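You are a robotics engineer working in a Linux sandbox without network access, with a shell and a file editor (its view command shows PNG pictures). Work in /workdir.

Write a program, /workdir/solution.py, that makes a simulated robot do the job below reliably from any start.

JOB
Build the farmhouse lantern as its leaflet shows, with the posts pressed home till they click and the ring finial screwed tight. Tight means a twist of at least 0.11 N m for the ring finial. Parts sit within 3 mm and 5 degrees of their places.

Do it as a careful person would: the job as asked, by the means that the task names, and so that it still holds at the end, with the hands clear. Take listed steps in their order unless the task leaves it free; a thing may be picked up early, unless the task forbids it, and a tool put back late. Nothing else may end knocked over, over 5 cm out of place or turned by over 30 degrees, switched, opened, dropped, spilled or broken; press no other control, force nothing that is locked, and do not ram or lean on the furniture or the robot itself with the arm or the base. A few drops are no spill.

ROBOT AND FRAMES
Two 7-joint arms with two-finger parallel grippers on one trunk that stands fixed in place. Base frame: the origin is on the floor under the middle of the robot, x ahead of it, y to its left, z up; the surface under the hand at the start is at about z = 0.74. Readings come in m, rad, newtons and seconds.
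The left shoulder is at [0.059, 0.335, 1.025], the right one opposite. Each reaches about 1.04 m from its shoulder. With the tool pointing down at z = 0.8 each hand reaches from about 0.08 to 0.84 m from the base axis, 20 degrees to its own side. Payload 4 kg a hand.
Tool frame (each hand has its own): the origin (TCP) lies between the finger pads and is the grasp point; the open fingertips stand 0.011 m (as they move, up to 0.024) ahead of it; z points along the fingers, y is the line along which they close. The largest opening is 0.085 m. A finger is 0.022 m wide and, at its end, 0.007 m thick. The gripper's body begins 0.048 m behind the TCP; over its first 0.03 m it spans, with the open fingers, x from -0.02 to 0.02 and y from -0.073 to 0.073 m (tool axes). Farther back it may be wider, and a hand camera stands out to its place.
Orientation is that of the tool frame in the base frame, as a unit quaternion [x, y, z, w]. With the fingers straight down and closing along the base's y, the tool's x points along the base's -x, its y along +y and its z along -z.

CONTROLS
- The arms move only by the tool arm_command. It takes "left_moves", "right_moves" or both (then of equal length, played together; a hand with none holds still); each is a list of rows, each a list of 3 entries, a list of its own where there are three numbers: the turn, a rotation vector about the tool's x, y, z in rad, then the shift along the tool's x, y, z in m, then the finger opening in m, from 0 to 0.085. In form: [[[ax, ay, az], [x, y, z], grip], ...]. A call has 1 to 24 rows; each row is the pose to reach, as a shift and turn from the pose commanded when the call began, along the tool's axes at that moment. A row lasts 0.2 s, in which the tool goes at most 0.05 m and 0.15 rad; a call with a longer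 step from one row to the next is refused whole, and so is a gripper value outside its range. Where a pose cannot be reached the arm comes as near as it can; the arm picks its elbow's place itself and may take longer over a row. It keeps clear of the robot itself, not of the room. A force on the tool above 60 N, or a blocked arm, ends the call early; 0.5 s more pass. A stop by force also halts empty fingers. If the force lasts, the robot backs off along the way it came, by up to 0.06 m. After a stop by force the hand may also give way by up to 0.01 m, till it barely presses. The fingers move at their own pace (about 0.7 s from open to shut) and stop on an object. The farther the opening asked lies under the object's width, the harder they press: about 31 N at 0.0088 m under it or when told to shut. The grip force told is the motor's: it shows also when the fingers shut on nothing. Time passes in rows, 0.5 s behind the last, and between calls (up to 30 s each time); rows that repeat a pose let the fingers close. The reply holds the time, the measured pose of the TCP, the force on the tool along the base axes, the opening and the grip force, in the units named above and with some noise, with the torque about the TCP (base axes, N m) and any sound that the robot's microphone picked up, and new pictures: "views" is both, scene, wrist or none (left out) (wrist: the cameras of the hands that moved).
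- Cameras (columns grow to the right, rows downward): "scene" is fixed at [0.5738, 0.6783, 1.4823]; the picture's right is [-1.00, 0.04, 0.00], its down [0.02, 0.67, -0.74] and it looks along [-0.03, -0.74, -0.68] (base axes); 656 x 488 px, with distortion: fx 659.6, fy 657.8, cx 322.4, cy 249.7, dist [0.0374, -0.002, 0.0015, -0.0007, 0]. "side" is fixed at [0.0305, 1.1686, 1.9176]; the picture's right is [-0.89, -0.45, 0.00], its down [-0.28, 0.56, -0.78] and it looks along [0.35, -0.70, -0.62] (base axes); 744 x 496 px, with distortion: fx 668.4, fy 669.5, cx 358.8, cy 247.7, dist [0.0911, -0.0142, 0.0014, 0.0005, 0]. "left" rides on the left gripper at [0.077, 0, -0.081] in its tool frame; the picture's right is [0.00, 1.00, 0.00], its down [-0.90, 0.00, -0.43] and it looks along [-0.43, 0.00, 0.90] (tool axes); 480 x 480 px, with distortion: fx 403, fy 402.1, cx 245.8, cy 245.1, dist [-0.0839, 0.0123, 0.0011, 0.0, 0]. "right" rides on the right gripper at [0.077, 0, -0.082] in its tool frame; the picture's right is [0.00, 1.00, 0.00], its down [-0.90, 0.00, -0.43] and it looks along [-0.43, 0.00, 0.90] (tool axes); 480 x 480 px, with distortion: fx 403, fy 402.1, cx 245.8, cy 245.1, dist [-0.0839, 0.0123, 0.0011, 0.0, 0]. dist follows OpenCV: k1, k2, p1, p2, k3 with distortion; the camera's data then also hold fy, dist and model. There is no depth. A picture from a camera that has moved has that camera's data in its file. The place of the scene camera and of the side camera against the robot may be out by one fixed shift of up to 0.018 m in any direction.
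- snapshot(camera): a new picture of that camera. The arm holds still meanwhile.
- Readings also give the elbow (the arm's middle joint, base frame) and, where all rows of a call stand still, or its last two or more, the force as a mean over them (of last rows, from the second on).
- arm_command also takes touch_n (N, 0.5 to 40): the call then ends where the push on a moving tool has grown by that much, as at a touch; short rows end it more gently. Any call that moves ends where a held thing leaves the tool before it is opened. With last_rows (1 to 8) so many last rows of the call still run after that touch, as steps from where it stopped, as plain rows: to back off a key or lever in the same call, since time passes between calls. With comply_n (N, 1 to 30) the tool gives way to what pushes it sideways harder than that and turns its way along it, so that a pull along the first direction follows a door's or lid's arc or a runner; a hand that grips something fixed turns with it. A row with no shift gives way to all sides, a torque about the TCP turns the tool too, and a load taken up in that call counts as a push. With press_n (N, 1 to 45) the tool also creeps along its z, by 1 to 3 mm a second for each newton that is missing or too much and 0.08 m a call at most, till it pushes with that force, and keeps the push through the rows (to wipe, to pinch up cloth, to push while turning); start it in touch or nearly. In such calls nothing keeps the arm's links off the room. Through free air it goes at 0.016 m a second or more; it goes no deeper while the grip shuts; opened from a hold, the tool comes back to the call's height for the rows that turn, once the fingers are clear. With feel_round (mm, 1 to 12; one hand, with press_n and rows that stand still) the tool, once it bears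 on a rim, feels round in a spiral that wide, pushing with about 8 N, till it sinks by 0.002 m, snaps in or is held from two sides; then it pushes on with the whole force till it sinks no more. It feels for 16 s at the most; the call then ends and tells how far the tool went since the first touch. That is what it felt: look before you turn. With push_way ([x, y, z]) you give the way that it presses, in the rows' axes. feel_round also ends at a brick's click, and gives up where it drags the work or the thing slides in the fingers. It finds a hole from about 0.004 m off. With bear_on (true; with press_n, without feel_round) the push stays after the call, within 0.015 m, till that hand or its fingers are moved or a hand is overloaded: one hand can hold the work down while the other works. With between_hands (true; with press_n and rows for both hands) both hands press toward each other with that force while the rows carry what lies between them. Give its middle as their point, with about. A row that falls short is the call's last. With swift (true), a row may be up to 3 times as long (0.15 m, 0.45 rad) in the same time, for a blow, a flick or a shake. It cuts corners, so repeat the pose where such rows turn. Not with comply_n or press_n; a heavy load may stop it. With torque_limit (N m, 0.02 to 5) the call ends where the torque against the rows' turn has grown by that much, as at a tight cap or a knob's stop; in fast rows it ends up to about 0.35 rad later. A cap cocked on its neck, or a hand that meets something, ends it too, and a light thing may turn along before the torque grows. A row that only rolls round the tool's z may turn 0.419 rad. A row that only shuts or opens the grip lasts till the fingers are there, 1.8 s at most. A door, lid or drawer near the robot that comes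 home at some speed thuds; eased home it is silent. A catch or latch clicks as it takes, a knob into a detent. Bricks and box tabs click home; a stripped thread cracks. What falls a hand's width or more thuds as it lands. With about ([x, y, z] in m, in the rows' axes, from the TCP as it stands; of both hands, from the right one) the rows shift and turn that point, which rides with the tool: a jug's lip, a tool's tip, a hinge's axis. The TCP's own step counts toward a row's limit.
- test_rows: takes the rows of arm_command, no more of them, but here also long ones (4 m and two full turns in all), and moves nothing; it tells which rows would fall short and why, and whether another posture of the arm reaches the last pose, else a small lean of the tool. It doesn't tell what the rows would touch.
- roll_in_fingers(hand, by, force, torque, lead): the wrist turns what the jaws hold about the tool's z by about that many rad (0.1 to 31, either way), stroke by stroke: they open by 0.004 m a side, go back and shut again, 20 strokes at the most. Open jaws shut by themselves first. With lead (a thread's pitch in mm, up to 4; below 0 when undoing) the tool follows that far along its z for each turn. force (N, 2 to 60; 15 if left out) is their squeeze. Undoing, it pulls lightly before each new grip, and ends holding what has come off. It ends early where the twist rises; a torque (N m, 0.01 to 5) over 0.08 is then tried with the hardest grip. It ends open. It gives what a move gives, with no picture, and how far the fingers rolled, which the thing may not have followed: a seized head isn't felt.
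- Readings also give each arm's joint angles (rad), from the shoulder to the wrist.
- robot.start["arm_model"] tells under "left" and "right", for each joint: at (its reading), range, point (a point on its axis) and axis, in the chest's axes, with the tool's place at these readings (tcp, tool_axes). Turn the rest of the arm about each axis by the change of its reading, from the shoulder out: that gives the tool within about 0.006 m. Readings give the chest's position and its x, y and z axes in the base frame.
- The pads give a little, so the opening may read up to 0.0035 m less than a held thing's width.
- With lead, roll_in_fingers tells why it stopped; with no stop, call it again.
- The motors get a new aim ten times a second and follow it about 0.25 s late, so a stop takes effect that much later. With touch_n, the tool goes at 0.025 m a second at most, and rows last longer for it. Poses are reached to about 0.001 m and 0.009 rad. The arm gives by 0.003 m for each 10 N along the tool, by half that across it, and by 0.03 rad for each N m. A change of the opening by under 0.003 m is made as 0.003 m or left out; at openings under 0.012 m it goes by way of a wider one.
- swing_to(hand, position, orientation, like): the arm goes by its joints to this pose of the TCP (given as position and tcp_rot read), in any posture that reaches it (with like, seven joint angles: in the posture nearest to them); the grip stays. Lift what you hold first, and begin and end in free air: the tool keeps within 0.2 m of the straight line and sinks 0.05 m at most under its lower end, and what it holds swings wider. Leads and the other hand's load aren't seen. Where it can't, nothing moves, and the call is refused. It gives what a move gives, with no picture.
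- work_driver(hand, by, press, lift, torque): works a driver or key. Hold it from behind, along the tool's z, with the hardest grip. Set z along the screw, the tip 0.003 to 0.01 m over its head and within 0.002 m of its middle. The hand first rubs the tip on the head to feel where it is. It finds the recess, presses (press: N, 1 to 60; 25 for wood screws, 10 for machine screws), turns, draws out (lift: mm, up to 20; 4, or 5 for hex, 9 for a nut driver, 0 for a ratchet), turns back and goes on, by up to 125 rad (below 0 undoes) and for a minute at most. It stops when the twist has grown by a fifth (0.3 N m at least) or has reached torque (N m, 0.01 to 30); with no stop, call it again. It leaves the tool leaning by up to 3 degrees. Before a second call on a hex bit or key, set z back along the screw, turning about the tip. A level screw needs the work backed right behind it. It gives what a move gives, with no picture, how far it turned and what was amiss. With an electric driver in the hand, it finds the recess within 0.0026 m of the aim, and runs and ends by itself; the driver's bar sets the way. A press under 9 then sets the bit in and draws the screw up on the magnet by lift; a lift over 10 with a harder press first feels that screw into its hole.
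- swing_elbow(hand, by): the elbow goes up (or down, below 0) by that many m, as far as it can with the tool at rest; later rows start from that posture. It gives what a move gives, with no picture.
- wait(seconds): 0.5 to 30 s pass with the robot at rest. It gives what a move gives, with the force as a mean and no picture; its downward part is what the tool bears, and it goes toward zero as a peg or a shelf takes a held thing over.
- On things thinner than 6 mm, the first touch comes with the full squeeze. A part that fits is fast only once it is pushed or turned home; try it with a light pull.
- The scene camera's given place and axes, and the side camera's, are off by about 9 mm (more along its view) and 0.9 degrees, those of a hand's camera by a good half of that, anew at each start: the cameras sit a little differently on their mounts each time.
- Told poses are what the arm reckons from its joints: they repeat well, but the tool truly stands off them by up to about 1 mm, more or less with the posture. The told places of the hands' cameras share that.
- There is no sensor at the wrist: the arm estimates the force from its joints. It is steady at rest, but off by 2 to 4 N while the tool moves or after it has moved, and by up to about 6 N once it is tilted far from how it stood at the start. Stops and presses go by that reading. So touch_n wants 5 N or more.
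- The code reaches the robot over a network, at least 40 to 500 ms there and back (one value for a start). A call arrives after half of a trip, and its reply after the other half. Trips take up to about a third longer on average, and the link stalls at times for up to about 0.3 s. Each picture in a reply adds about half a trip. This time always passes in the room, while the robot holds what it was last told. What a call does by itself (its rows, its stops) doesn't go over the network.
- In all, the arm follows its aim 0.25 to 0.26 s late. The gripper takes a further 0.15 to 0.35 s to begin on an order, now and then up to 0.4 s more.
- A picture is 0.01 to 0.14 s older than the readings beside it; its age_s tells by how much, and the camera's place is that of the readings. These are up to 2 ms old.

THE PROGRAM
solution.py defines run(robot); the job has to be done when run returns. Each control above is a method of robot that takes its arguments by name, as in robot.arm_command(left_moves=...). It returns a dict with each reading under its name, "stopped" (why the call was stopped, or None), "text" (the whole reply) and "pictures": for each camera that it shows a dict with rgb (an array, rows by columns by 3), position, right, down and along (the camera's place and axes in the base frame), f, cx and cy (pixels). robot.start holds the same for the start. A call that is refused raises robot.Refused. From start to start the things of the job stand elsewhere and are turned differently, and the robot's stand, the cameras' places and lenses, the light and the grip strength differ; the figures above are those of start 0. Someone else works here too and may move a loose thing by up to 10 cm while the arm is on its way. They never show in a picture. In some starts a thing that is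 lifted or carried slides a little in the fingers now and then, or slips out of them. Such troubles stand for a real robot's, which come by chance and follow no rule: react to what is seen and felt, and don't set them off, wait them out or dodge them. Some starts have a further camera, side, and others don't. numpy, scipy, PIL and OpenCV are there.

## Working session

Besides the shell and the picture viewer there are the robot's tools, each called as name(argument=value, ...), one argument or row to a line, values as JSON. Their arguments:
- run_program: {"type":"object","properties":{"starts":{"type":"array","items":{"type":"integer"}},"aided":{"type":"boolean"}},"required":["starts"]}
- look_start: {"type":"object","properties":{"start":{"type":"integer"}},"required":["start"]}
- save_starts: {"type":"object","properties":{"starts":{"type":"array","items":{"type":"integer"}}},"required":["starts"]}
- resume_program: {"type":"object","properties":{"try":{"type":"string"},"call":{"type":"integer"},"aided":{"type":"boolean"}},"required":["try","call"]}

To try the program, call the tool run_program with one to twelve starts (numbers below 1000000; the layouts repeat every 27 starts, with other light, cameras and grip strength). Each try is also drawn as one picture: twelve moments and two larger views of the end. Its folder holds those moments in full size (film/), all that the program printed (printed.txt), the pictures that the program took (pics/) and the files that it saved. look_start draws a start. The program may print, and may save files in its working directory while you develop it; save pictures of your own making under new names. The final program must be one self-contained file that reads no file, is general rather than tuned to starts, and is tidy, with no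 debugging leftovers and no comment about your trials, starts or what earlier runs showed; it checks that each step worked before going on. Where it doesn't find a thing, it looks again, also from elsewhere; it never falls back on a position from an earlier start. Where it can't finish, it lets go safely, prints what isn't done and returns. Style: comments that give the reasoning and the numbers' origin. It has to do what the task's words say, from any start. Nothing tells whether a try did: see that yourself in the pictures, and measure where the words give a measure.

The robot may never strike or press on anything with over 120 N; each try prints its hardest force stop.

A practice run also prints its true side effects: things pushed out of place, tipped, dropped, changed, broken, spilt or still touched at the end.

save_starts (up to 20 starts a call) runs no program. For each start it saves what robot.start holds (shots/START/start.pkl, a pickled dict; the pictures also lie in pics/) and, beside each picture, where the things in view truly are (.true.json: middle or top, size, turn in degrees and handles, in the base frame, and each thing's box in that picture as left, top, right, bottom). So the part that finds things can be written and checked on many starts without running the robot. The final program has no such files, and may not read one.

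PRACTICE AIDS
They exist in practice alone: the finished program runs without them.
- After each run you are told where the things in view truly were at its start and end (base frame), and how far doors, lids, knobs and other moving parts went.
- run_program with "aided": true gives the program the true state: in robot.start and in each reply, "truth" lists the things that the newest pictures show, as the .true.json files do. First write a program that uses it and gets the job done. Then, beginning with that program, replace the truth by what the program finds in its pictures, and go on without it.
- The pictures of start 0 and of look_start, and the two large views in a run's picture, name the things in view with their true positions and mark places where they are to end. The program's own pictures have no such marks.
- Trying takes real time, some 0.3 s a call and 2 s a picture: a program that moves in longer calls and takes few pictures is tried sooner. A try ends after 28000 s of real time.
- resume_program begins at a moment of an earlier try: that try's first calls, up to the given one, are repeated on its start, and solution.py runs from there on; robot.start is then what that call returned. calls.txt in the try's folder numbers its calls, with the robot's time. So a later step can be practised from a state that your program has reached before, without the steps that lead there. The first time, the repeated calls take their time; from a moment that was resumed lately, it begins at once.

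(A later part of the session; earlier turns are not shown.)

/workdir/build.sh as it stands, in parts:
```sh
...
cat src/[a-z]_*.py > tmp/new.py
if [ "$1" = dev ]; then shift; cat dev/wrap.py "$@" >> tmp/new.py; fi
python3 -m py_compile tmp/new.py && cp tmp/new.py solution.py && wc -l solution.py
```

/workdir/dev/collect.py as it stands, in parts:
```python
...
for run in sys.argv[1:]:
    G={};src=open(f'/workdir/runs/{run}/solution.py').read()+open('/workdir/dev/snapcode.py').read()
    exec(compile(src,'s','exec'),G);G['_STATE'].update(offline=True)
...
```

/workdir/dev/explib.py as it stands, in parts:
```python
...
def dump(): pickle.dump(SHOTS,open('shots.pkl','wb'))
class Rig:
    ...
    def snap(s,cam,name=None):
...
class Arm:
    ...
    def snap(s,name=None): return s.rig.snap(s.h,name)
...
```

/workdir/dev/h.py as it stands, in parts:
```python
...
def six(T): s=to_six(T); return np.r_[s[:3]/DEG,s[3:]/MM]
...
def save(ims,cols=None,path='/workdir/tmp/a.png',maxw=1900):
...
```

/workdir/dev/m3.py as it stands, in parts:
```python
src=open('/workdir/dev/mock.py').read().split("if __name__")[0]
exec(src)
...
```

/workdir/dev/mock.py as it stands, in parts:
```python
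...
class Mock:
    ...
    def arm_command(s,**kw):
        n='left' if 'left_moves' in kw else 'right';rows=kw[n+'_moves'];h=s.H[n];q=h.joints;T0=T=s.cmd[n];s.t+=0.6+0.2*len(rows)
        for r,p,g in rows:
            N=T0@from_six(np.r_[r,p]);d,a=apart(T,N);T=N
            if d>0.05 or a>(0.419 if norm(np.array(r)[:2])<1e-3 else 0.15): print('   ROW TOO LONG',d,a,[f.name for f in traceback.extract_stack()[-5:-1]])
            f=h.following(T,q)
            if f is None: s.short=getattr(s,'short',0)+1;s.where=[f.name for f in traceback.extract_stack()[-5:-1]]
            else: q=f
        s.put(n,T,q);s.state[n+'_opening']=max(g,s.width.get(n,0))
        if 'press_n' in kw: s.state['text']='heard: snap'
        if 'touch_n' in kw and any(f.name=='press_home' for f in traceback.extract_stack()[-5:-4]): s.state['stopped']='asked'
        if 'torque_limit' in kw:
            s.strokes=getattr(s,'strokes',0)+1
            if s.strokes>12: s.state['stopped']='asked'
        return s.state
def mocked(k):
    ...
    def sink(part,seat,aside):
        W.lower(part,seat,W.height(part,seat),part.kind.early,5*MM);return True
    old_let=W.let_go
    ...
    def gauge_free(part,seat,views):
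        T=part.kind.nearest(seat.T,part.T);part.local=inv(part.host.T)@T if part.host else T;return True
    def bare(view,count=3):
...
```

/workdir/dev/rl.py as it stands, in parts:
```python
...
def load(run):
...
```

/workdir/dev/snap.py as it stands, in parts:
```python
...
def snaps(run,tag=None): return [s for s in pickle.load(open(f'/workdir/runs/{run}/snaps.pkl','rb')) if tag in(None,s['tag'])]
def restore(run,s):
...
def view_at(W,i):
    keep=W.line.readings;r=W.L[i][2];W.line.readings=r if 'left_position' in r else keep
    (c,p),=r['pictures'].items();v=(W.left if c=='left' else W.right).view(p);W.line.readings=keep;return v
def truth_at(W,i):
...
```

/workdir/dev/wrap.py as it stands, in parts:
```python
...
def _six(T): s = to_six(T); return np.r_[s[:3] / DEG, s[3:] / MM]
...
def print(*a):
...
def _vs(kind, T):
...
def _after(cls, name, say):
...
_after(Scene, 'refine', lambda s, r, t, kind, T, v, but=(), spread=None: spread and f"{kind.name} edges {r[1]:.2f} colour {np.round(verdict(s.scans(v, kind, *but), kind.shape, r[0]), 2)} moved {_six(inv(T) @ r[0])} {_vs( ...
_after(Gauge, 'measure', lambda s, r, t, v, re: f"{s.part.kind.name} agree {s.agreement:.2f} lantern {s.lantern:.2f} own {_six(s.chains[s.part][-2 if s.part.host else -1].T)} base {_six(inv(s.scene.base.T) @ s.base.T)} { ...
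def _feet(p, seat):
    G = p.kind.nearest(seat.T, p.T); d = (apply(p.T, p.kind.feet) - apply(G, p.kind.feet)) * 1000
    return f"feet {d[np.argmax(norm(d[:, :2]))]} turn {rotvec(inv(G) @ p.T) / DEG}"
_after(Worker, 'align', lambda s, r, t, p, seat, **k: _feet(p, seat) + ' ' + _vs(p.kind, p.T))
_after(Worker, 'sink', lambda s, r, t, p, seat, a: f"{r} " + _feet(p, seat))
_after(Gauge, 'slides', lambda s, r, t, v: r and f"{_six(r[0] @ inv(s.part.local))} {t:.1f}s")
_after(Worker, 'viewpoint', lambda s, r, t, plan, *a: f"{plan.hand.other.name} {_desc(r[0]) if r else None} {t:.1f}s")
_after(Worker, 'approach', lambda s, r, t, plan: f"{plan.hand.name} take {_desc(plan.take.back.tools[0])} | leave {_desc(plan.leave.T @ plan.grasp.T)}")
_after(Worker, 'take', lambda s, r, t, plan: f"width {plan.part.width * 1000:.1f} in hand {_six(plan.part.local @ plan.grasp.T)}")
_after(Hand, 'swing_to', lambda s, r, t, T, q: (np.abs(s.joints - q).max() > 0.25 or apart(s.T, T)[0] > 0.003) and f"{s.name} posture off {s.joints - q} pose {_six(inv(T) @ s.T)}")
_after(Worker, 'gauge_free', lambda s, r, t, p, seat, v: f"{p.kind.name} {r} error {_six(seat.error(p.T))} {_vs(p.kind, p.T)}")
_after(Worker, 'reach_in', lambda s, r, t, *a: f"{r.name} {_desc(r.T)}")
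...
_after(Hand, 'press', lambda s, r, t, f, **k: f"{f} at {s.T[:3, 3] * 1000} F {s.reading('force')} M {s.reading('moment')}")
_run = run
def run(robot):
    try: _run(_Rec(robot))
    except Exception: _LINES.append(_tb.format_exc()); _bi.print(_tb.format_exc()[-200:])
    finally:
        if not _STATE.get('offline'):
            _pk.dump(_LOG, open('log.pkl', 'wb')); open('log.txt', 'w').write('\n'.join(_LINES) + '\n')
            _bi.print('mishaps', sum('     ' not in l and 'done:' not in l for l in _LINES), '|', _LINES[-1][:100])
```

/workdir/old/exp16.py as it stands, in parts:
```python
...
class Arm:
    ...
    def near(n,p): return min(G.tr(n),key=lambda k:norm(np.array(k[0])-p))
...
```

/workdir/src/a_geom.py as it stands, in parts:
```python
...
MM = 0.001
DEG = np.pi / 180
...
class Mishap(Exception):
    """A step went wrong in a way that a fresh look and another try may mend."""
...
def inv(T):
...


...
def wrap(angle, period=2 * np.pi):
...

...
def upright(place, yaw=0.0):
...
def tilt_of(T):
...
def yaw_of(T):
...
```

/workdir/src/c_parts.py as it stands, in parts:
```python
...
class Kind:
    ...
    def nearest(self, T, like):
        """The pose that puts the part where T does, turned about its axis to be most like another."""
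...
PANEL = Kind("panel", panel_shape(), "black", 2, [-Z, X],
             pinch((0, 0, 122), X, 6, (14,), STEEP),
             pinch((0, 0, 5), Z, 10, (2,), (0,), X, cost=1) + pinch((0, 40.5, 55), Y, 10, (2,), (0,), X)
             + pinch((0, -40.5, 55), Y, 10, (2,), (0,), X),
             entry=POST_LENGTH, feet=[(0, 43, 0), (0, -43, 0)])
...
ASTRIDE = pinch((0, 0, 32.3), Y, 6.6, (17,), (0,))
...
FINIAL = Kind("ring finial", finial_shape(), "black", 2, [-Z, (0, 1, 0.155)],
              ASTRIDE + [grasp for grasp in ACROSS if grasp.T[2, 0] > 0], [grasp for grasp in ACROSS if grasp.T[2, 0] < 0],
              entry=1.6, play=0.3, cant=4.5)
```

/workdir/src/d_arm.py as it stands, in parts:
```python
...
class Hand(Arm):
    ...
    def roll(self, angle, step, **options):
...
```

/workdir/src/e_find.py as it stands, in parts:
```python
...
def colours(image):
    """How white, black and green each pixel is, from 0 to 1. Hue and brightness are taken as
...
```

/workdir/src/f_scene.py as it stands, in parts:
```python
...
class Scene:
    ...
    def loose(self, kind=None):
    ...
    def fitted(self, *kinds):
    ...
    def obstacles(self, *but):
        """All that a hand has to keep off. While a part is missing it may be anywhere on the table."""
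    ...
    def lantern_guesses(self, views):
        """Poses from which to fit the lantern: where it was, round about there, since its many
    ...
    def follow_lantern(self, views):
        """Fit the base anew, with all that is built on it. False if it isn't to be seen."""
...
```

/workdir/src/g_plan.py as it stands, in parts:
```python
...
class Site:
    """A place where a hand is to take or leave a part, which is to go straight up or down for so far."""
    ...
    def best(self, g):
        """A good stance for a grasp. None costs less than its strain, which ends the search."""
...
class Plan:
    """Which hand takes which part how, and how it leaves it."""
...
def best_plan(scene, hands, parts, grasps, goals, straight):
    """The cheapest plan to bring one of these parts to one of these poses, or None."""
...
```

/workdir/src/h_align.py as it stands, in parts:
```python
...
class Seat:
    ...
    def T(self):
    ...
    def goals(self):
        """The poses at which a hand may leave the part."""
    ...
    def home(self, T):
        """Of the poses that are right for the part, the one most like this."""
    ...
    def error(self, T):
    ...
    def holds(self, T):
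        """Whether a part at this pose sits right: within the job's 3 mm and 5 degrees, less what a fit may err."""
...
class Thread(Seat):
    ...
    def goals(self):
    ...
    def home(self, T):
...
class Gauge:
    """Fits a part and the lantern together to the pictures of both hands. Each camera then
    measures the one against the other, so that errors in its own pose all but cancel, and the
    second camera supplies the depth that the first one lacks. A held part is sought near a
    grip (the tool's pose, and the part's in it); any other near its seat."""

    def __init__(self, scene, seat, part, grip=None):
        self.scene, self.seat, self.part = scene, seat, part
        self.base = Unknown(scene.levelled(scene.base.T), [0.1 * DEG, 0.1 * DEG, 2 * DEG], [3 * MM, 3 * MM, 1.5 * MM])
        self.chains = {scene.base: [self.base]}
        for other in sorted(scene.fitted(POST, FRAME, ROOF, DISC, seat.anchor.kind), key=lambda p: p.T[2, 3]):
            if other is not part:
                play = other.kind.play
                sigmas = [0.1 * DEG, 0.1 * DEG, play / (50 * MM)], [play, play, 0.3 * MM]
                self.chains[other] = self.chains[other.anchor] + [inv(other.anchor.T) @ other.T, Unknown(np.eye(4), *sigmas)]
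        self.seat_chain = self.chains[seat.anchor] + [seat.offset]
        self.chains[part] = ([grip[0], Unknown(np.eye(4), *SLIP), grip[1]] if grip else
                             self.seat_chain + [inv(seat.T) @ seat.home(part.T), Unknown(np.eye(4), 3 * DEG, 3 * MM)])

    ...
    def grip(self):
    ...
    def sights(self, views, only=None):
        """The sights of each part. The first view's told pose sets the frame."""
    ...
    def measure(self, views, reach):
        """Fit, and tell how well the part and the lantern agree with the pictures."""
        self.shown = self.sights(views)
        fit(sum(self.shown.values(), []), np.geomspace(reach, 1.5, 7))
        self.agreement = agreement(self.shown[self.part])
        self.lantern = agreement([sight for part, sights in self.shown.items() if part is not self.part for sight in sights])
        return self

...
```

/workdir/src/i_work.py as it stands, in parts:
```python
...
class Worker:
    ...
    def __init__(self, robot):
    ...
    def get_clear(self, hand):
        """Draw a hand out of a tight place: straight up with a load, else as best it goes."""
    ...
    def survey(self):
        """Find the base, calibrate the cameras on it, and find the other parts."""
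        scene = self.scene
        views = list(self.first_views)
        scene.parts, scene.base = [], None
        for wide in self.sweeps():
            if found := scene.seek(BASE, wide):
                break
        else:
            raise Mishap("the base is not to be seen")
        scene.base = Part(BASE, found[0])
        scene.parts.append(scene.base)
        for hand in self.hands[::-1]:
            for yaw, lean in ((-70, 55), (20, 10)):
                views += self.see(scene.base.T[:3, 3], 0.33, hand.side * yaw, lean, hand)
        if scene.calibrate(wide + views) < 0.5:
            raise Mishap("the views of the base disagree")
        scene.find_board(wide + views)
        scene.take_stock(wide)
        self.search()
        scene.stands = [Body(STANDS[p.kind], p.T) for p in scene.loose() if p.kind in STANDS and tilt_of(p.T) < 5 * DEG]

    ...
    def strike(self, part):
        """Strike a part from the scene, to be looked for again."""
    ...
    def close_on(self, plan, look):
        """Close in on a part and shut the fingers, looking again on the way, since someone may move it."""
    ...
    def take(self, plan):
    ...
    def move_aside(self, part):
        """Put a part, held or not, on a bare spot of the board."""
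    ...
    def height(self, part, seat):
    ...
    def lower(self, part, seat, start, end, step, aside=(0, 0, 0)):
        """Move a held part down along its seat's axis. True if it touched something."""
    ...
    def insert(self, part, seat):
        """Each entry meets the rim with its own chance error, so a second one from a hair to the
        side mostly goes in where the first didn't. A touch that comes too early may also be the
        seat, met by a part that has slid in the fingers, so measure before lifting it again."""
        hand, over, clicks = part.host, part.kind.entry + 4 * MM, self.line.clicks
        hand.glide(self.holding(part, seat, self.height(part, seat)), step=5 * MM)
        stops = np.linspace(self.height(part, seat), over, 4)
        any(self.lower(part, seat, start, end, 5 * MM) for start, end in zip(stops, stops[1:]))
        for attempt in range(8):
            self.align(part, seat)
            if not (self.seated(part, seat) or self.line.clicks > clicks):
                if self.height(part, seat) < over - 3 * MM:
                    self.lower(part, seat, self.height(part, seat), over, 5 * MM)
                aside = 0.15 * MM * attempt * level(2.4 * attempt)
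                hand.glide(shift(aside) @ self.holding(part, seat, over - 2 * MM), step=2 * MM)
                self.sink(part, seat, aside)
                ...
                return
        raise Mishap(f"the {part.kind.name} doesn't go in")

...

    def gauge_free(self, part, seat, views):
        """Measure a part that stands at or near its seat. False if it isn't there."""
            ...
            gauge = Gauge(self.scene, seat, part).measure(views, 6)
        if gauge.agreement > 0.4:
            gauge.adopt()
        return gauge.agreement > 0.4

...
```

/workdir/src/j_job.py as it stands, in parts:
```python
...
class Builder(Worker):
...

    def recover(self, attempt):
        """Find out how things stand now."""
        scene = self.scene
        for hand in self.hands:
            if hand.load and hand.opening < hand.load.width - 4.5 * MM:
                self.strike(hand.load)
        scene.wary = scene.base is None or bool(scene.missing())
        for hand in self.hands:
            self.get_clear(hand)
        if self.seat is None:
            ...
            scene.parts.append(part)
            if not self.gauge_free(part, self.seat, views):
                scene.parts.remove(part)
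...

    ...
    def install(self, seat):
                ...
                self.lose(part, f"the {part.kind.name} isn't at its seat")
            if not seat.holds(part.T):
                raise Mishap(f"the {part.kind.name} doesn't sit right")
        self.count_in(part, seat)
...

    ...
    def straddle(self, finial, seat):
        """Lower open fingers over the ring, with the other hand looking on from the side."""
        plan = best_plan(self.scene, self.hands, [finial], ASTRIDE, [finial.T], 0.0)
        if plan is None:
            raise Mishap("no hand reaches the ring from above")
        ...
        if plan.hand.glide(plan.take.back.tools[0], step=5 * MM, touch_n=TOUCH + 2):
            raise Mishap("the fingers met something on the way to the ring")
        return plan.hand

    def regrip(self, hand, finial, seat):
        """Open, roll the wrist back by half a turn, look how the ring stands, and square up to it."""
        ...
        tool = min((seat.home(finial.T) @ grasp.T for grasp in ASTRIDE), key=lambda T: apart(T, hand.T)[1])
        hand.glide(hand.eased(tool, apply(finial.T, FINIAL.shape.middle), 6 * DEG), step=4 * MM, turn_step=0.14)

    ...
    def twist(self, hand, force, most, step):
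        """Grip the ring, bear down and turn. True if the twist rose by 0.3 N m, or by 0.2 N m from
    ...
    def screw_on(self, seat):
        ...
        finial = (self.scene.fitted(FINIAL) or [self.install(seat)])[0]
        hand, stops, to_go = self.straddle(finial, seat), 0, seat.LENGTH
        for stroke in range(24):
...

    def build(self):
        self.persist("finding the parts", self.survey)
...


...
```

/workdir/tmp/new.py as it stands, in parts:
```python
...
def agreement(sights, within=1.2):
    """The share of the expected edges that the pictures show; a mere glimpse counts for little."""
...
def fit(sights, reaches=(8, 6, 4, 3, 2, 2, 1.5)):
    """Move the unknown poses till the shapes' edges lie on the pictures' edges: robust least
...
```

```bash
cd /workdir; dev/lg 021_start116 60 82 150 | grep -v "viewpoint\|seek" | head -14; python3 dev/rl.py 021_start116 62 67 | cut -c1-200; grep -n "left the tool\|thud\|slipped" runs/021_start*/log.txt | cut -c1-170; dev/lg 021_start116 286 330 150 | grep -v "viewpoint\|seek" | head -20
```

```text
[60 151s] refine wreath edges 0.00 colour [-0.02  0.88] moved [-0.   -0.   -0.    0.   -0.    0.01] vs truth [98.7 -3.5 -0.6] tilt 0.0/0
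[60 151s] wreath: the wreath is no longer where it was
[69 182s] follow_lantern True vs truth [ 0.8 -0.2 -0.3] tilt 0.0/0 0.1s
[69 182s] measure wreath agree 0.00 lantern 0.88 own [0. 0. 0. 0. 0. 0.] base [-0.   -0.01  0.   -0.27  0.47 -0.17] 0.1s
[69 182s] gauge_free wreath False error [0. 0. 0. 0. 0. 0.] vs truth [ 16.9 187.7  23.7] tilt 0.0/0
[73 196s] approach right take lean 0 cam -15 at [ 0.64 -0.29  0.78] | leave lean 0 cam -0 at [ 0.66 -0.1   0.81]
[76 204s] refine wreath edges 0.85 colour [0.9  0.93] moved [ 0.    0.    0.   -0.31 -0.    0.  ] vs truth [ 0.3 -0.5 -0.6] tilt 0.0/0
[78 206s] refine wreath edges 0.84 colour [0.9  0.88] moved [-0.   -0.   -0.   -0.17 -0.37 -0.05] vs truth [ 0.1 -0.9 -0.7] tilt 0.0/0
[80 209s] refine wreath edges 0.80 colour [0.79 0.71] moved [ 0.    0.    0.   -0.    0.47  0.05] vs truth [ 0.1 -0.4 -0.6] tilt 0.0/0
[82 212s] take width 18.4 in hand [ 0.    0.11  0.   -0.38  0.    0.11]
62 arm_c r 18 [ 3.000e-01 -1.000e-01 -1.445e+02] [-0.  -0.1 -0. ]  158.2 [0.7245, -0.2885, 0.9622] [0.966, -0.258, -0.001, 0.0] F [-0.3, -0.2, -1.3] M [-0.06, -0.11, 0.09] 0.0376 
63 arm_c r 1 [0. 0. 0.] [0. 0. 0.]  159.6 [0.7247, -0.2884, 0.9629] [0.966, -0.258, -0.001, 0.0] F [0.1, 0.1, -0.6] M [-0.13, -0.07, 0.03] 0.0852 
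64 swing l     165.8 [0.36, 0.4098, 1.1009] [0.988, 0.128, 0.088, -0.013] F [0.1, 0.5, -0.7] M [-0.34, -0.08, -0.12] 0.0852 
65 swing r     170.2 [0.5316, 0.0122, 1.0754] [0.875, -0.235, 0.408, 0.112] F [-0.4, 1.5, 1.5] M [-0.2, 0.04, 0.0] 0.0852 
66 snapshot right
67 swing r     176.7 [0.36, -0.4101, 1.1003] [0.988, -0.129, 0.086, 0.011] F [0.8, 0.5, -0.7] M [-0.16, -0.04, 0.03] 0.0852 
runs/021_start111/log.txt:75:[136 285s] standing the finial up: stopped in row 4 (right hand): the held thing left the tool; the commanded pose is now the measured one
runs/021_start116/log.txt:211:[391 676s]      swing_to left stopped (left hand): the held thing left the tool; ['heard: thud'] F [-0.6, -0.5, -0.8]
runs/021_start116/log.txt:212:[391 676s] post 4: stopped (left hand): the held thing left the tool; the commanded pose is now the measured one
[286 517s] measure post agree 0.39 lantern 0.89 own [ 0.27 -0.67 -0.47  0.02  0.02  0.29] base [ 0.01 -0.   -0.05  0.02 -0.05 -0.12] 0.3s
[286 517s] align feet [-1.47 -0.18 14.73] turn [-0.21 -0.57  0.88] vs truth [-3.4  0.1 -6.7] tilt 0.6/1
[290 523s] arm_command left stopped in row 5 (left hand)F [0.0, 0.8, 1.8]
[290 523s] sink False feet [-0.8  -0.13  5.62] turn [-0.06 -0.22  0.17]
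[295 529s] arm_command left stopped in row 4 (left hand)F [-0.2, -0.2, 1.6]
[295 529s] sink False feet [-0.1   0.07  5.62] turn [-0.06 -0.22  0.17]
[298 530s] measure post agree 0.38 lantern 0.89 own [ 0.13 -0.05 -0.76 -0.11 -0.02  0.98] base [ 0.   -0.    0.03 -0.    0.27 -0.06] 0.3s
[298 530s] align feet [-0.85 -0.46 13.8 ] turn [-0.06  0.3   0.34] vs truth [-2.9  0.2 -7.7] tilt 0.3/0
[302 536s] arm_command left stopped in row 7 (left hand)F [0.4, 0.6, 2.2]
[302 536s] sink False feet [-1.14 -0.08  4.61] turn [-0.13 -0.28 -0.12]
[307 543s] arm_command left stopped in row 6 (left hand)F [0.5, 0.8, 1.8]
[307 543s] sink False feet [-0.06  0.11  4.51] turn [ 0.03 -0.17  0.21]
[310 544s] measure post agree 0.38 lantern 0.89 own [ 0.06 -0.18 -0.34 -0.3  -0.04  0.44] base [-0.    0.    0.02 -0.53  0.03 -0.71] 0.3s
[310 544s] align feet [-0.47 -0.46 15.1 ] turn [-0.01  0.12  0.08] vs truth [-3.8  0.3 -8.1] tilt 0.1/0
[314 550s] arm_command left stopped in row 6 (left hand)F [-0.1, 0.9, 1.3]
[314 550s] sink False feet [0.03 0.03 4.8 ] turn [-0.12  0.12  0.09]
[319 557s] arm_command left stopped in row 6 (left hand)F [-0.9, -0.4, 2.3]
[319 557s] sink False feet [0.43 0.13 4.6 ] turn [-0.12  0.12  0.09]
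[320 558s] post 4: the post doesn't go in
[329 586s] follow_lantern True vs truth [ 1.5 -0.5 -1.5] tilt 0.0/0 0.3s
```

```bash
cd /workdir; python3 - <<'E'
def sub(f,a,b,n=1):
    s=open(f).read(); assert s.count(a)==n,(f,a,s.count(a)); open(f,'w').write(s.replace(a,b))
def cut(f,a,b,new):
    s=open(f).read(); i=s.index(a); j=s.index(b,i) if b else len(s); open(f,'w').write(s[:i]+new+s[j:])
f='src/j_job.py'
sub(f,'''        scene = self.scene
        for hand in self.hands:
            if hand.load and hand.opening < hand.load.width - 4.5 * MM:
                self.strike(hand.load)
        scene.wary''','''        scene = self.scene
        self.check_hands()
        scene.wary''')
sub(f,'''    def recover(self, attempt):''','''    def check_hands(self):
        """A hand that carries nothing opens, lest it pull at what it was working on."""
        for hand in self.hands:
            if hand.load and hand.opening < hand.load.width - 4.5 * MM:
                self.strike(hand.load)
            if not hand.load:
                hand.grip(max(hand.order, 24 * MM))

    def recover(self, attempt):''')
sub(f,"if not self.gauge_free(part, self.seat, views):","if not self.gauge_free(part, self.seat, views, self.seat.goals):")
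sub(f,'''        for hand in self.hands:
            try:
                if hand.load:
                    self.move_aside(hand.load)
''','''        for hand in self.hands:
            try:
                self.check_hands()
                if hand.load:
                    self.move_aside(hand.load)
''')
sub(f,'''            raise Mishap("the fingers met something on the way to the ring")
        return plan.hand
''','''            raise Mishap("the fingers met something on the way to the ring")
        return plan
''')
cut(f,"        hand, stops, to_go = self.straddle","    def build(",'''        plan = self.straddle(finial, seat)
        hand, to_go, idle, stops = plan.hand, seat.LENGTH, 0.0, 0
        for _ in range(24):
            self.regrip(hand, finial, seat)
            seen, start = seat.to_go(finial.T), hand.rolled
            to_go = min(to_go, seen)
            started = to_go < seat.LENGTH - 0.8 * MM
            if stops >= 2 and seen < 1.2 * MM:
                self.get_clear(hand)
                return
            if stops == 4:
                break
            if idle > 4 * np.pi and not started:
                # It only stands on the stud's tip, so it can be lifted off and set on anew.
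                self.close_on(plan, lambda: None)
                break
            if started and to_go > 1.6 * MM:
                hand.grip(12 * MM)
                hand.roll(self.STROKE_END - start, 12 * DEG)
                start += 13 * DEG   # the ring's play in the fork
            else:
                stopped = self.twist(hand, 25 if started else 7, *((30 * DEG, 2 * DEG) if stops else (2 * np.pi, 5 * DEG)))
                stops = stops + 1 if stopped and started else 0
            turned = max(hand.rolled - start, 0.0)
            sunk = seat.LEAD * turned / (2 * np.pi)
            finial.local = finial.local @ upright(-sunk * Z, -turned)
            to_go, idle = (to_go - sunk, 0.0) if started else (to_go, idle + turned)
        raise Mishap("the finial isn't tight")

''')
f='src/i_work.py'
cut(f,"    def gauge_free(","        if gauge.agreement > 0.4:",'''    def gauge_free(self, part, seat, views, guesses=None):
        """Measure a part that stands at or near its seat. False if it isn't there."""
        def measure():
            gauges = (Gauge(self.scene, seat, part, near=T).measure(views, 6) for T in guesses or [part.T])
            return max(gauges, key=lambda gauge: gauge.agreement)

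        gauge = measure()
        if gauge.lantern < 0.75 and self.scene.follow_lantern(views):
            gauge = measure()
''')
f='src/h_align.py'
sub(f,"def __init__(self, scene, seat, part, grip=None):","def __init__(self, scene, seat, part, grip=None, near=None):")
sub(f,"seat.home(part.T), Unknown","seat.home(near), Unknown")
sub(f,"any other near its seat.","any other at its seat, turned like near.")
sub(f,'''        self.shown = self.sights(views)
        fit(sum(self.shown.values(), []), np.geomspace(reach, 1.5, 7))
        self.agreement = agreement(self.shown[self.part])
        self.lantern = agreement([sight for part, sights in self.shown.items() if part is not self.part for sight in sights])
''','''        shown = self.sights(views)
        fit(sum(shown.values(), []), np.geomspace(reach, 1.5, 7))
        own = shown.pop(self.part)
        self.agreement, self.lantern = agreement(own), agreement(sum(shown.values(), []))
''')
# dev
f='dev/wrap.py'
sub(f,"_after(Gauge, 'slides', lambda s, r, t, v: r and f\"{_six(r[0] @ inv(s.part.local))} {t:.1f}s\")\n","")
cut(f,"_after(Gauge, 'measure'","def _feet",'''_after(Worker, 'gauge_held', lambda s, r, t, p, *a: f"{p.kind.name} agree {r.agreement:.2f} lantern {r.lantern:.2f} slid {_six(r.grip @ inv(p.local))} base {_six(inv(s.scene.base.T) @ r.base.T)[2:]} {t:.1f}s")
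_after(Gauge, 'measure', lambda s, r, t, v, re: _STATE.update(last=f"agree {s.agreement:.2f} lantern {s.lantern:.2f} base {_six(inv(s.scene.base.T) @ s.base.T)[2:]}"))
''')
sub(f,"""lambda s, r, t, p, seat, a: f"{r} " + _feet(p, seat))""","""lambda s, r, t, p, seat, a: _feet(p, seat))""")
sub(f,"G = p.kind.nearest(seat.T, p.T);","G = seat.home(p.T);")
sub(f,"""lambda s, r, t, p, seat, v: f"{p.kind.name} {r} error {_six(seat.error(p.T))} {_vs(p.kind, p.T)}")""","""lambda s, r, t, p, seat, *v: f"{p.kind.name} {r} {_STATE['last']} error {_six(seat.error(p.T))} " + (f"to go {seat.to_go(p.T) * 1000:.2f} yaw {yaw_of(p.T) / DEG:.0f} " if p.kind is FINIAL else '') + _vs(p.kind, p.T))""")
sub(f,"_after(Hand, 'swing_to', lambda s, r, t, T, q: (np.abs","_after(Hand, 'swing_to', lambda s, r, t, T, q: (not r or np.abs")
sub(f,'''f"{s.name} posture off''','''f"{s.name} {r} posture off''')
sub(f,"_run = run\n",open('dev/snapcode.py').read()+"_run = run\n")
sub(f,"_pk.dump(_LOG, open('log.pkl', 'wb'));","_pk.dump(_LOG, open('log.pkl', 'wb')); _pk.dump(_SNAPS, open('snaps.pkl', 'wb'));")
f='dev/mock.py'
sub(f,"W.lower(part,seat,W.height(part,seat),part.kind.early,5*MM);return True","W.lower(part,seat,W.height(part,seat),part.kind.early,5*MM)")
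sub(f,"        T=part.kind.nearest(seat.T,part.T);part.local","        T=seat.home(part.T);part.local")
sub(f,"            if s.strokes>12: s.state['stopped']='asked'","            if s.W.seat.to_go(s.W.scene.fitted(FINIAL)[0].T)<0.2*MM: s.state['stopped']='asked'")
sub(f,"s.state[n+'_opening']=max(g,s.width.get(n,0))","s.state[n+'_opening']=max(g,s.width.get(n,0),0.0066*bool(s.W.scene.fitted(FINIAL)))")
E
cat > dev/s2.py <<'E'
exec(open('/workdir/dev/snap.py').read())
# the cases in which the lantern was lost
for run in sys.argv[1:]:
    done=0
    for s in snaps(run,'lantern'):
        W=restore(run,s);idx=[i for i in range(s['n']+1,min(s['n']+14,len(W.L))) if W.L[i][0]=='snapshot'][:2]
        if len(idx)<2: continue
        views=[view_at(W,i) for i in idx];before=W.scene.base.T;t=time.time();ok=W.scene.follow_lantern(views);t=time.time()-t
        if t>1.5 or not ok:
            print(run,s['n'],ok,six(inv(before)@W.scene.base.T)[2:],round(t,1),[ (x['centre'],x['yaw'],x['tilt']) for x in truth_at(W,idx[-1]) if x['name']=='lantern base'],W.scene.base.T[:3,3],round(yaw_of(W.scene.base.T)/DEG,1),flush=True);done+=1
        if done==2: break
E
export OMP_NUM_THREADS=1; (python3 dev/s2.py 021_start111 021_start115 021_start109 021_start126 > tmp/o1.txt 2>&1 &); python3 dev/mock.py "[0,12,16]" v 2>&1 | grep -v "^done\|view \(post\|panel\|candle\|wreath\)"; cat tmp/o1.txt
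```

```text
pressing post 1 home: the post doesn't click
UNFINISHED pressing post 1 home
layout 0 t 169 swings 20 short rows 3 ['press_home', 'glide', 'play', 'call'] cpu 6
pressing post 1 home: the post doesn't click
UNFINISHED pressing post 1 home
layout 12 t 183 swings 21 short rows 19 ['press_home', 'glide', 'play', 'call'] cpu 7
pressing post 1 home: the post doesn't click
UNFINISHED pressing post 1 home
layout 16 t 147 swings 19 short rows 0  cpu 4
021_start111 137 False [0. 0. 0. 0.] 1.7 [([0.61, -0.015, 0.761], -90.0, 0)] [ 0.611 -0.015  0.773] -0.0
021_start111 158 False [0. 0. 0. 0.] 2.9 [([0.61, -0.015, 0.761], -90.0, 0)] [ 0.611 -0.015  0.773] 0.0
021_start115 154 False [0. 0. 0. 0.] 2.8 [([0.61, -0.165, 0.761], -90.0, 0)] [ 0.61  -0.164  0.773] -0.0
021_start115 282 False [0. 0. 0. 0.] 3.0 [([0.61, -0.165, 0.761], -90.0, 0)] [ 0.61  -0.164  0.772] -0.0
021_start109 173 False [0. 0. 0. 0.] 2.8 [([0.66, -0.014, 0.761], -90.0, 0)] [ 0.66  -0.014  0.773] 0.0
```

```bash
cd /workdir; python3 - <<'E'
def sub(f,a,b,n=1):
    s=open(f).read(); assert s.count(a)==n,(f,a,s.count(a)); open(f,'w').write(s.replace(a,b))
sub('dev/snap.py',"W.line.readings=r if 'left_position' in r else keep","W.line.readings=next(r for _,_,r in W.L[i::-1] if isinstance(r,dict) and 'left_position' in r)")
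sub('dev/mock.py',"        for r,p,g in rows:","        if 'touch_n' in kw and any(f.name=='press_home' for f in traceback.extract_stack()[-5:-4]): rows=rows[:4]\n        for r,p,g in rows:")
sub('dev/mock.py',"any(f.name=='press_home' for f in traceback.extract_stack()[-5:-4]): rows","any(f.name=='press_home' for f in traceback.extract_stack()[-5:-4]): rows")
E
pkill -f s2.py; export OMP_NUM_THREADS=1; (python3 dev/s2.py 021_start111 021_start115 021_start109 021_start126 > tmp/o1.txt 2>&1 &); python3 dev/mock.py "[0,12,16]" v 2>&1 | grep -v "^done\|view \(post\|panel\|candle\|wreath\)"; cat tmp/o1.txt
```

```text
   view top frame right lean 14 camyaw -0 | lean 75 camyaw -60 [-0.1   0.18  0.19] 1.3 doubts [0.22 0.28 0.32] 22
   view roof right lean 7 camyaw -0 | lean 75 camyaw -60 [-0.1   0.18  0.19] 0.3 doubts [0.08 0.08 0.09] 5
   view disc left lean 14 camyaw -30 | lean 95 camyaw -120 [-0.13 -0.22  0.12] 0.8 doubts [0.18 0.2  0.24] 13
   view ring finial right lean 99 camyaw -135 | lean 75 camyaw -40 [-0.16  0.13  0.18] 1.3 doubts [0.27 0.3  0.41] 28
   view ring finial right lean 0 camyaw -45 | lean 95 camyaw 180 [-0.25  0.    0.1 ] 0.8 doubts [0.23 0.25 0.27] 14
layout 0 t 883 swings 84 short rows 5 ['approach', 'grip', 'play', 'call'] cpu 23
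   view top frame right lean 7 camyaw -0 | lean 75 camyaw -60 [-0.1   0.18  0.19] 1.3 doubts [0.22 0.28 0.33] 22
   view roof right lean 7 camyaw -0 | lean 75 camyaw -60 [-0.1   0.18  0.19] 0.2 doubts [0.08 0.08 0.09] 3
   view disc left lean 14 camyaw -15 | lean 95 camyaw -120 [-0.13 -0.22  0.12] 0.9 doubts [0.14 0.17 0.21] 14
   view ring finial right lean 99 camyaw -150 | lean 75 camyaw -60 [-0.1   0.18  0.18] 0.9 doubts [0.26 0.29 0.33] 18
ring finial: no hand reaches the ring from above
UNFINISHED ring finial
layout 12 t 690 swings 78 short rows 21 ['approach', 'grip', 'play', 'call'] cpu 23
   view top frame right lean 7 camyaw -0 | lean 75 camyaw -60 [-0.1   0.18  0.19] 1.3 doubts [0.22 0.28 0.33] 21
   view roof right lean 14 camyaw -0 | lean 75 camyaw -60 [-0.1   0.18  0.19] 0.3 doubts [0.08 0.09 0.09] 4
   view disc left lean 7 camyaw -15 | lean 75 camyaw 40 [-0.16 -0.13  0.2 ] 0.9 doubts [0.14 0.16 0.22] 15
   view ring finial left lean 2 camyaw 0 | lean 95 camyaw -120 [-0.09 -0.16  0.07] 1.6 doubts [0.19 0.23 0.44] 25
   view ring finial left lean 2 camyaw 0 | lean 95 camyaw -120 [-0.13 -0.22  0.1 ] 0.7 doubts [0.21 0.25 0.33] 11
layout 16 t 786 swings 69 short rows 6 ['approach', 'grip', 'play', 'call'] cpu 21
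021_start111 392 True [-1.353 -5.781  2.052  2.574] 11.0 [([0.601, -0.018, 0.761], -91.0, 0)] [ 0.602 -0.018  0.774] -1.2
021_start111 662 False [0. 0. 0. 0.] 13.0 [([0.604, -0.02, 0.761], -17.0, 0)] [ 0.604 -0.019  0.773] -1.8
021_start115 536 False [0. 0. 0. 0.] 11.9 [([0.61, -0.164, 0.761], 61.0, 0)] [ 0.61  -0.164  0.773] -0.1
021_start115 543 True [-28.356  -0.948   0.552  -0.766] 12.5 [([0.61, -0.164, 0.761], 61.0, 0)] [ 0.609 -0.164  0.773] -28.5
021_start109 522 True [ 0.146 -0.664 -0.183 -0.101] 13.1 [([0.66, -0.014, 0.761], -90.0, 0)] [ 0.659 -0.014  0.772] 0.1
```

```bash
cd /workdir; python3 - <<'E'
def cut(f,a,b,new):
    s=open(f).read(); i=s.index(a); j=s.index(b,i) if b else len(s); open(f,'w').write(s[:i]+new+s[j:])
cut('src/j_job.py',"        plan = best_plan(self.scene, self.hands, [finial], ASTRIDE","        if plan is None:",'''        sites = [Site(hand, FINIAL, ASTRIDE, finial.T, 0.0, self.scene.obstacles(finial), cant=2) for hand in self.hands]
        plans = [Plan(site.hand, finial, grasp, site.best(g), site.best(g)) for site in sites for g, grasp in enumerate(ASTRIDE) if site.best(g)]
        plan = min(plans, key=lambda plan: plan.take.cost, default=None)
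''')
s=open('src/j_job.py').read().replace("FINIAL.shape.middle), 6 * DEG)","FINIAL.shape.middle), 8 * DEG)");open('src/j_job.py','w').write(s)
E
cat > dev/s3.py <<'E'
exec(open('/workdir/dev/snap.py').read())
for run,n in (('021_start111',662),('021_start115',536)):
    s=next(s for s in snaps(run,'lantern') if s['n']==n)
    W=restore(run,s);idx=[i for i in range(s['n']+1,min(s['n']+14,len(W.L))) if W.L[i][0]=='snapshot'][:2]
    views=[view_at(W,i) for i in idx];sc=W.scene
    G=list(sc.lantern_guesses(views))[19:]
    print(run,[np.round(six(inv(sc.base.T)@T)[2:]) for T in G])
    if run.endswith('111'): save([v.picture['rgb'] for v in views]+[(np.dstack([v.colours['any']]*3)*255).astype(np.uint8) for v in views],4)
E
export OMP_NUM_THREADS=1; python3 dev/s3.py; cat tmp/o1.txt | tail -3
```

```text
021_start111 [array([-16.,   1.,  -1.,  -0.]), array([-13., -11.,  -3.,  -0.]), array([-7., -2.,  7., -0.]), array([-13.,   8.,   4.,  -0.]), array([-16.,  -6., -20.,  -0.]), array([-19., -13.,   9.,  -0.]), array([-19., -46.,  12.,  -0.]), array([ -7., -16., -45.,  -0.]), array([  1.,   7., -42.,  -0.]), array([ 22.,  26., -25.,  -0.]), array([-16., -42.,  20.,  -0.]), array([ 22.,  -4., -59.,  -0.])]
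021_start115 [array([-28.,  -2.,   0.,  -1.]), array([-28., -18.,   6.,  -1.]), array([-28., -26.,  17.,  -1.]), array([-22.,  10.,   2.,  -1.]), array([-19.,  -4.,  10.,  -1.]), array([ 33., -27.,  15.,  -1.]), array([-42.,   2.,  -7.,  -1.]), array([-28., -39.,  21.,  -1.]), array([ 42., -36.,  23.,  -1.]), array([-13., -24., -16.,  -1.]), array([-33.,  -8., -21.,  -1.]), array([-30.,  17.,  -8.,  -1.])]
021_start109 583 False [0. 0. 0. 0.] 12.8 [([0.66, -0.014, 0.761], -90.0, 0)] [ 0.658 -0.014  0.773] 0.6
021_start126 632 True [-0.033 -0.562 -0.259 -0.61 ] 12.5 [([0.61, -0.065, 0.761], -90.0, 0)] [ 0.61  -0.065  0.774] 0.2
021_start126 653 True [-0.043 -0.098 -0.177  0.259] 12.5 [([0.61, -0.065, 0.761], -90.0, 0)] [ 0.61  -0.065  0.774] 0.2
```

View /workdir/tmp/a.png

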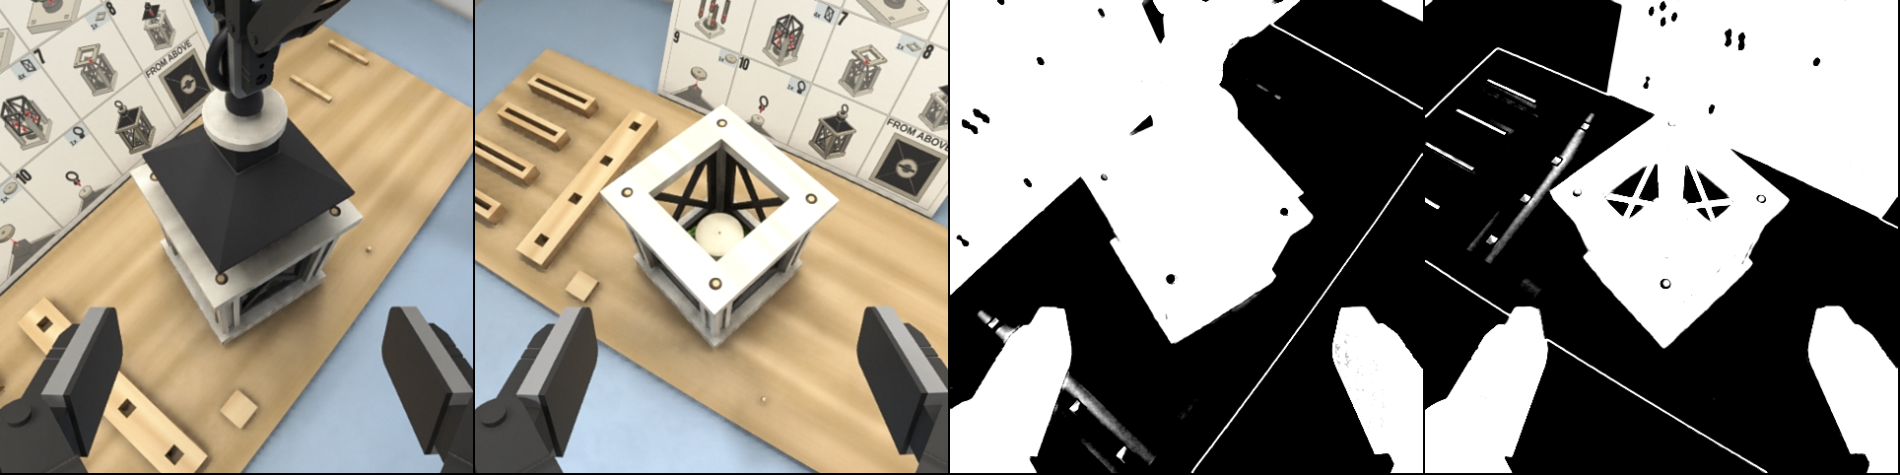

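```bash
cd /workdir; python3 - <<'E'
def sub(f,a,b,n=1):
    s=open(f).read(); assert s.count(a)==n,(f,a,s.count(a)); open(f,'w').write(s.replace(a,b))
sub('src/i_work.py','''        raise Mishap(f"the {part.kind.name} doesn't go in")''','''        if not seat.holds(part.T):
            raise Mishap(f"the {part.kind.name} doesn't go in")''')
E
pkill -f s2.py; dev/lg 021_start133 340 420 170 | grep -v "viewpoint\|refine\|slides\|arm_command" | head -42; cat > dev/s4.py <<'E'
exec(open('/workdir/dev/snap.py').read())
run='021_start133'
s=[s for s in snaps(run,'fetch') if s['seat'][0]=='panel'][2]
W=restore(run,s);sc=W.scene;print(s['n'],sc.wary,[(p.kind.name,np.round(p.T[:3,3],3),round(tilt_of(p.T)/DEG,1),round(yaw_of(p.T)/DEG)) for p in sc.loose(PANEL)])
for h in W.hands:
    end=Site(h,PANEL,PANEL.grasps,W.seat.goals[0],0.133,sc.obstacles())
    print(h.name,'end',np.round(end.strains.min(1),1),[end.best(g) and round(end.best(g).cost,1) for g in range(len(PANEL.grasps))])
    for p in sc.loose(PANEL):
        o=Site(h,PANEL,PANEL.grasps,p.T,0.02,sc.obstacles(p));print('  origin',np.round(o.strains.min(1),1),[o.best(g) and round(o.best(g).cost,1) for g in range(len(PANEL.grasps))])
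E
OMP_NUM_THREADS=1 python3 dev/s4.py | sed 's/np.float64//g'
```

```text
[343 650s] measure panel agree 0.86 lantern 0.89 own [ 0.23 -0.03  0.79  0.88 -0.47  0.6 ] base [0.03 0.02 0.01 0.19 0.13 0.2 ] 0.3s
[343 650s] align feet [  1.15   2.09 134.04] turn [ 0.02  0.43 -0.88] vs truth [ 1.4  0.8 -0.5] tilt 0.5/1
[346 654s] sink False feet [ -0.48   0.23 129.46] turn [0.01 0.06 0.08]
[350 659s] sink False feet [  0.07  -0.75 129.16] turn [-0.1  -0.13 -0.09]
[353 660s] measure panel agree 0.87 lantern 0.90 own [ 0.22 -0.57  0.29 -0.17 -0.09  0.36] base [-0.   -0.01  0.01  0.14 -0.07 -0.3 ] 0.3s
[353 660s] align feet [ -0.97   1.52 133.77] turn [-0.78  0.21 -0.25] vs truth [ 1.3  0.9 -0.6] tilt 0.8/1
[356 664s] sink False feet [  0.68   0.16 128.83] turn [ 0.17 -0.08 -0.08]
[360 670s] sink False feet [  1.63   0.26 128.26] turn [ 0.28 -0.08 -0.08]
[363 670s] measure panel agree 0.87 lantern 0.89 own [ 0.09 -0.61  0.05  0.7   0.   -0.24] base [ 0.01  0.   -0.02 -0.4   0.18  0.13] 0.3s
[363 670s] align feet [ -1.46  -0.98 133.91] turn [-0.33  0.02 -0.07] vs truth [ 0.9  1.  -0.5] tilt 0.4/1
[366 675s] sink False feet [  1.76  -0.31 128.9 ] turn [ 0.25 -0.23 -0.01]
[370 680s] sink False feet [  0.41  -1.41 130.41] turn [ 0.15 -0.31 -0.15]
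[373 681s] measure panel agree 0.86 lantern 0.90 own [-0.16 -0.24 -0.04  0.49 -0.03 -0.73] base [ 0.02 -0.02 -0.73 -0.26 -0.9   0.54] 0.3s
[373 681s] align feet [  0.26   3.14 133.05] turn [-0.6   0.33  0.98] vs truth [ 1.   1.1 -0.7] tilt 0.7/1
[378 693s] sink True feet [ 0.41 -0.32  0.11] turn [ 0.36 -0.01  0.07]
[382 699s] measure panel agree 0.59 lantern 0.92 own [-0.14  0.32  1.1  -1.01 -0.37 -0.57] base [-0.04 -0.01 -0.09 -0.09 -0.24 -0.68] 0.3s
[382 699s] gauge_free panel True error [-0.14  0.32  1.1  -1.01 -0.37 -0.57] vs truth [ 0.6  0.5 -1.4] tilt 0.4/0
[382 699s] done: panel 2
[385 704s] panel 3: the panel can't be put on a bare spot
[393 733s] follow_lantern True vs truth [ 0.6 -0.5 -0.1] tilt 0.0/0 0.4s
[395 737s] panel 3: the panel can't be put on a bare spot
[402 766s] follow_lantern True vs truth [ 0.7 -0.7 -0.2] tilt 0.0/0 0.4s
[404 770s] panel 3: the panel can't be put on a bare spot
[406 776s] swing_to right posture off [-0.35 -0.   -0.34  0.   -0.    0.01  0.01] pose [ 0.15 -0.03 -0.33  0.27 -0.09 -0.21]
[411 799s] follow_lantern True vs truth [ 0.7 -0.6 -0.3] tilt 0.0/0 0.4s
[413 802s] panel 3: the panel can't be put on a bare spot
[420 831s] follow_lantern True vs truth [ 0.7 -0.5 -0.3] tilt 0.0/0 0.4s
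382 False [('panel', array([0.656, 0.206, 0.749]), 0.3, 0), ('panel', array([0.655, 0.204, 0.749]), 0.0, 0)]
left end [0.7 0.9 1.3 1.6 2.  3.7 7.7 1.7 0.1 0.1 0.2 0.7 1.6 0.7 0.9 1.3 1.6 2.  3.7 7.7 1.7 0.1 0.1 0.2 0.7 1.6] [(2.6), (0.9), (1.3), (1.6), (2.0), (3.7), (7.7), (1.7), (0.1), (0.1), (0.2), (0.7), (4.1), (2.6), (0.9), (1.3), (1.6), (2.0), (3.7), (7.7), (1.7), (0.1), (0.1), (0.2), (0.7), (4.1)]
  origin [0.4 0.3 0.3 0.2 0.2 0.2 0.2 0.3 0.4 0.6 0.8 1.1 1.4 0.4 0.3 0.3 0.2 0.2 0.2 0.2 0.3 0.4 0.6 0.8 1.1 1.4] [None, None, None, None, None, None, None, None, None, None, None, None, None, None, None, None, None, None, None, None, None, None, None, None, None, None]
  origin [0.4 0.3 0.3 0.2 0.2 0.2 0.2 0.3 0.4 0.6 0.8 1.1 1.4 0.4 0.3 0.3 0.2 0.2 0.2 0.2 0.3 0.4 0.6 0.8 1.1 1.4] [None, None, None, None, None, None, None, None, None, None, None, None, None, None, None, None, None, None, None, None, None, None, None, None, None, None]
right end [1.2 1.  1.5 2.  2.3 2.6 0.3 0.1 0.  0.1 0.4 1.4 1.4 1.2 1.  1.5 2.  2.3 2.6 0.3 0.1 0.  0.1 0.4 1.4 1.4] [(3.1), (1.0), (1.5), (2.0), (2.3), (2.6), (0.3), (0.1), (0.0), (0.1), (0.4), (1.4), (3.9), (3.1), (1.0), (1.5), (2.0), (2.3), (2.6), (0.3), (0.1), (0.0), (0.1), (0.4), (1.4), (3.9)]
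  origin [0.6 0.7 2.  6.5 inf inf inf inf inf 5.4 1.2 0.3 0.7 0.6 0.7 2.  6.5 inf inf inf inf inf 5.4 1.2 0.3 0.7] [None, None, None, None, None, None, None, None, None, None, None, None, None, None, None, None, None, None, None, None, None, None, None, None, None, None]
  origin [0.6 0.7 2.  6.5 inf inf inf inf inf 5.4 1.2 0.3 0.7 0.6 0.7 2.  6.5 inf inf inf inf inf 5.4 1.2 0.3 0.7] [None, None, None, None, None, None, None, None, None, None, None, None, None, None, None, None, None, None, None, None, None, None, None, None, None, None]
```

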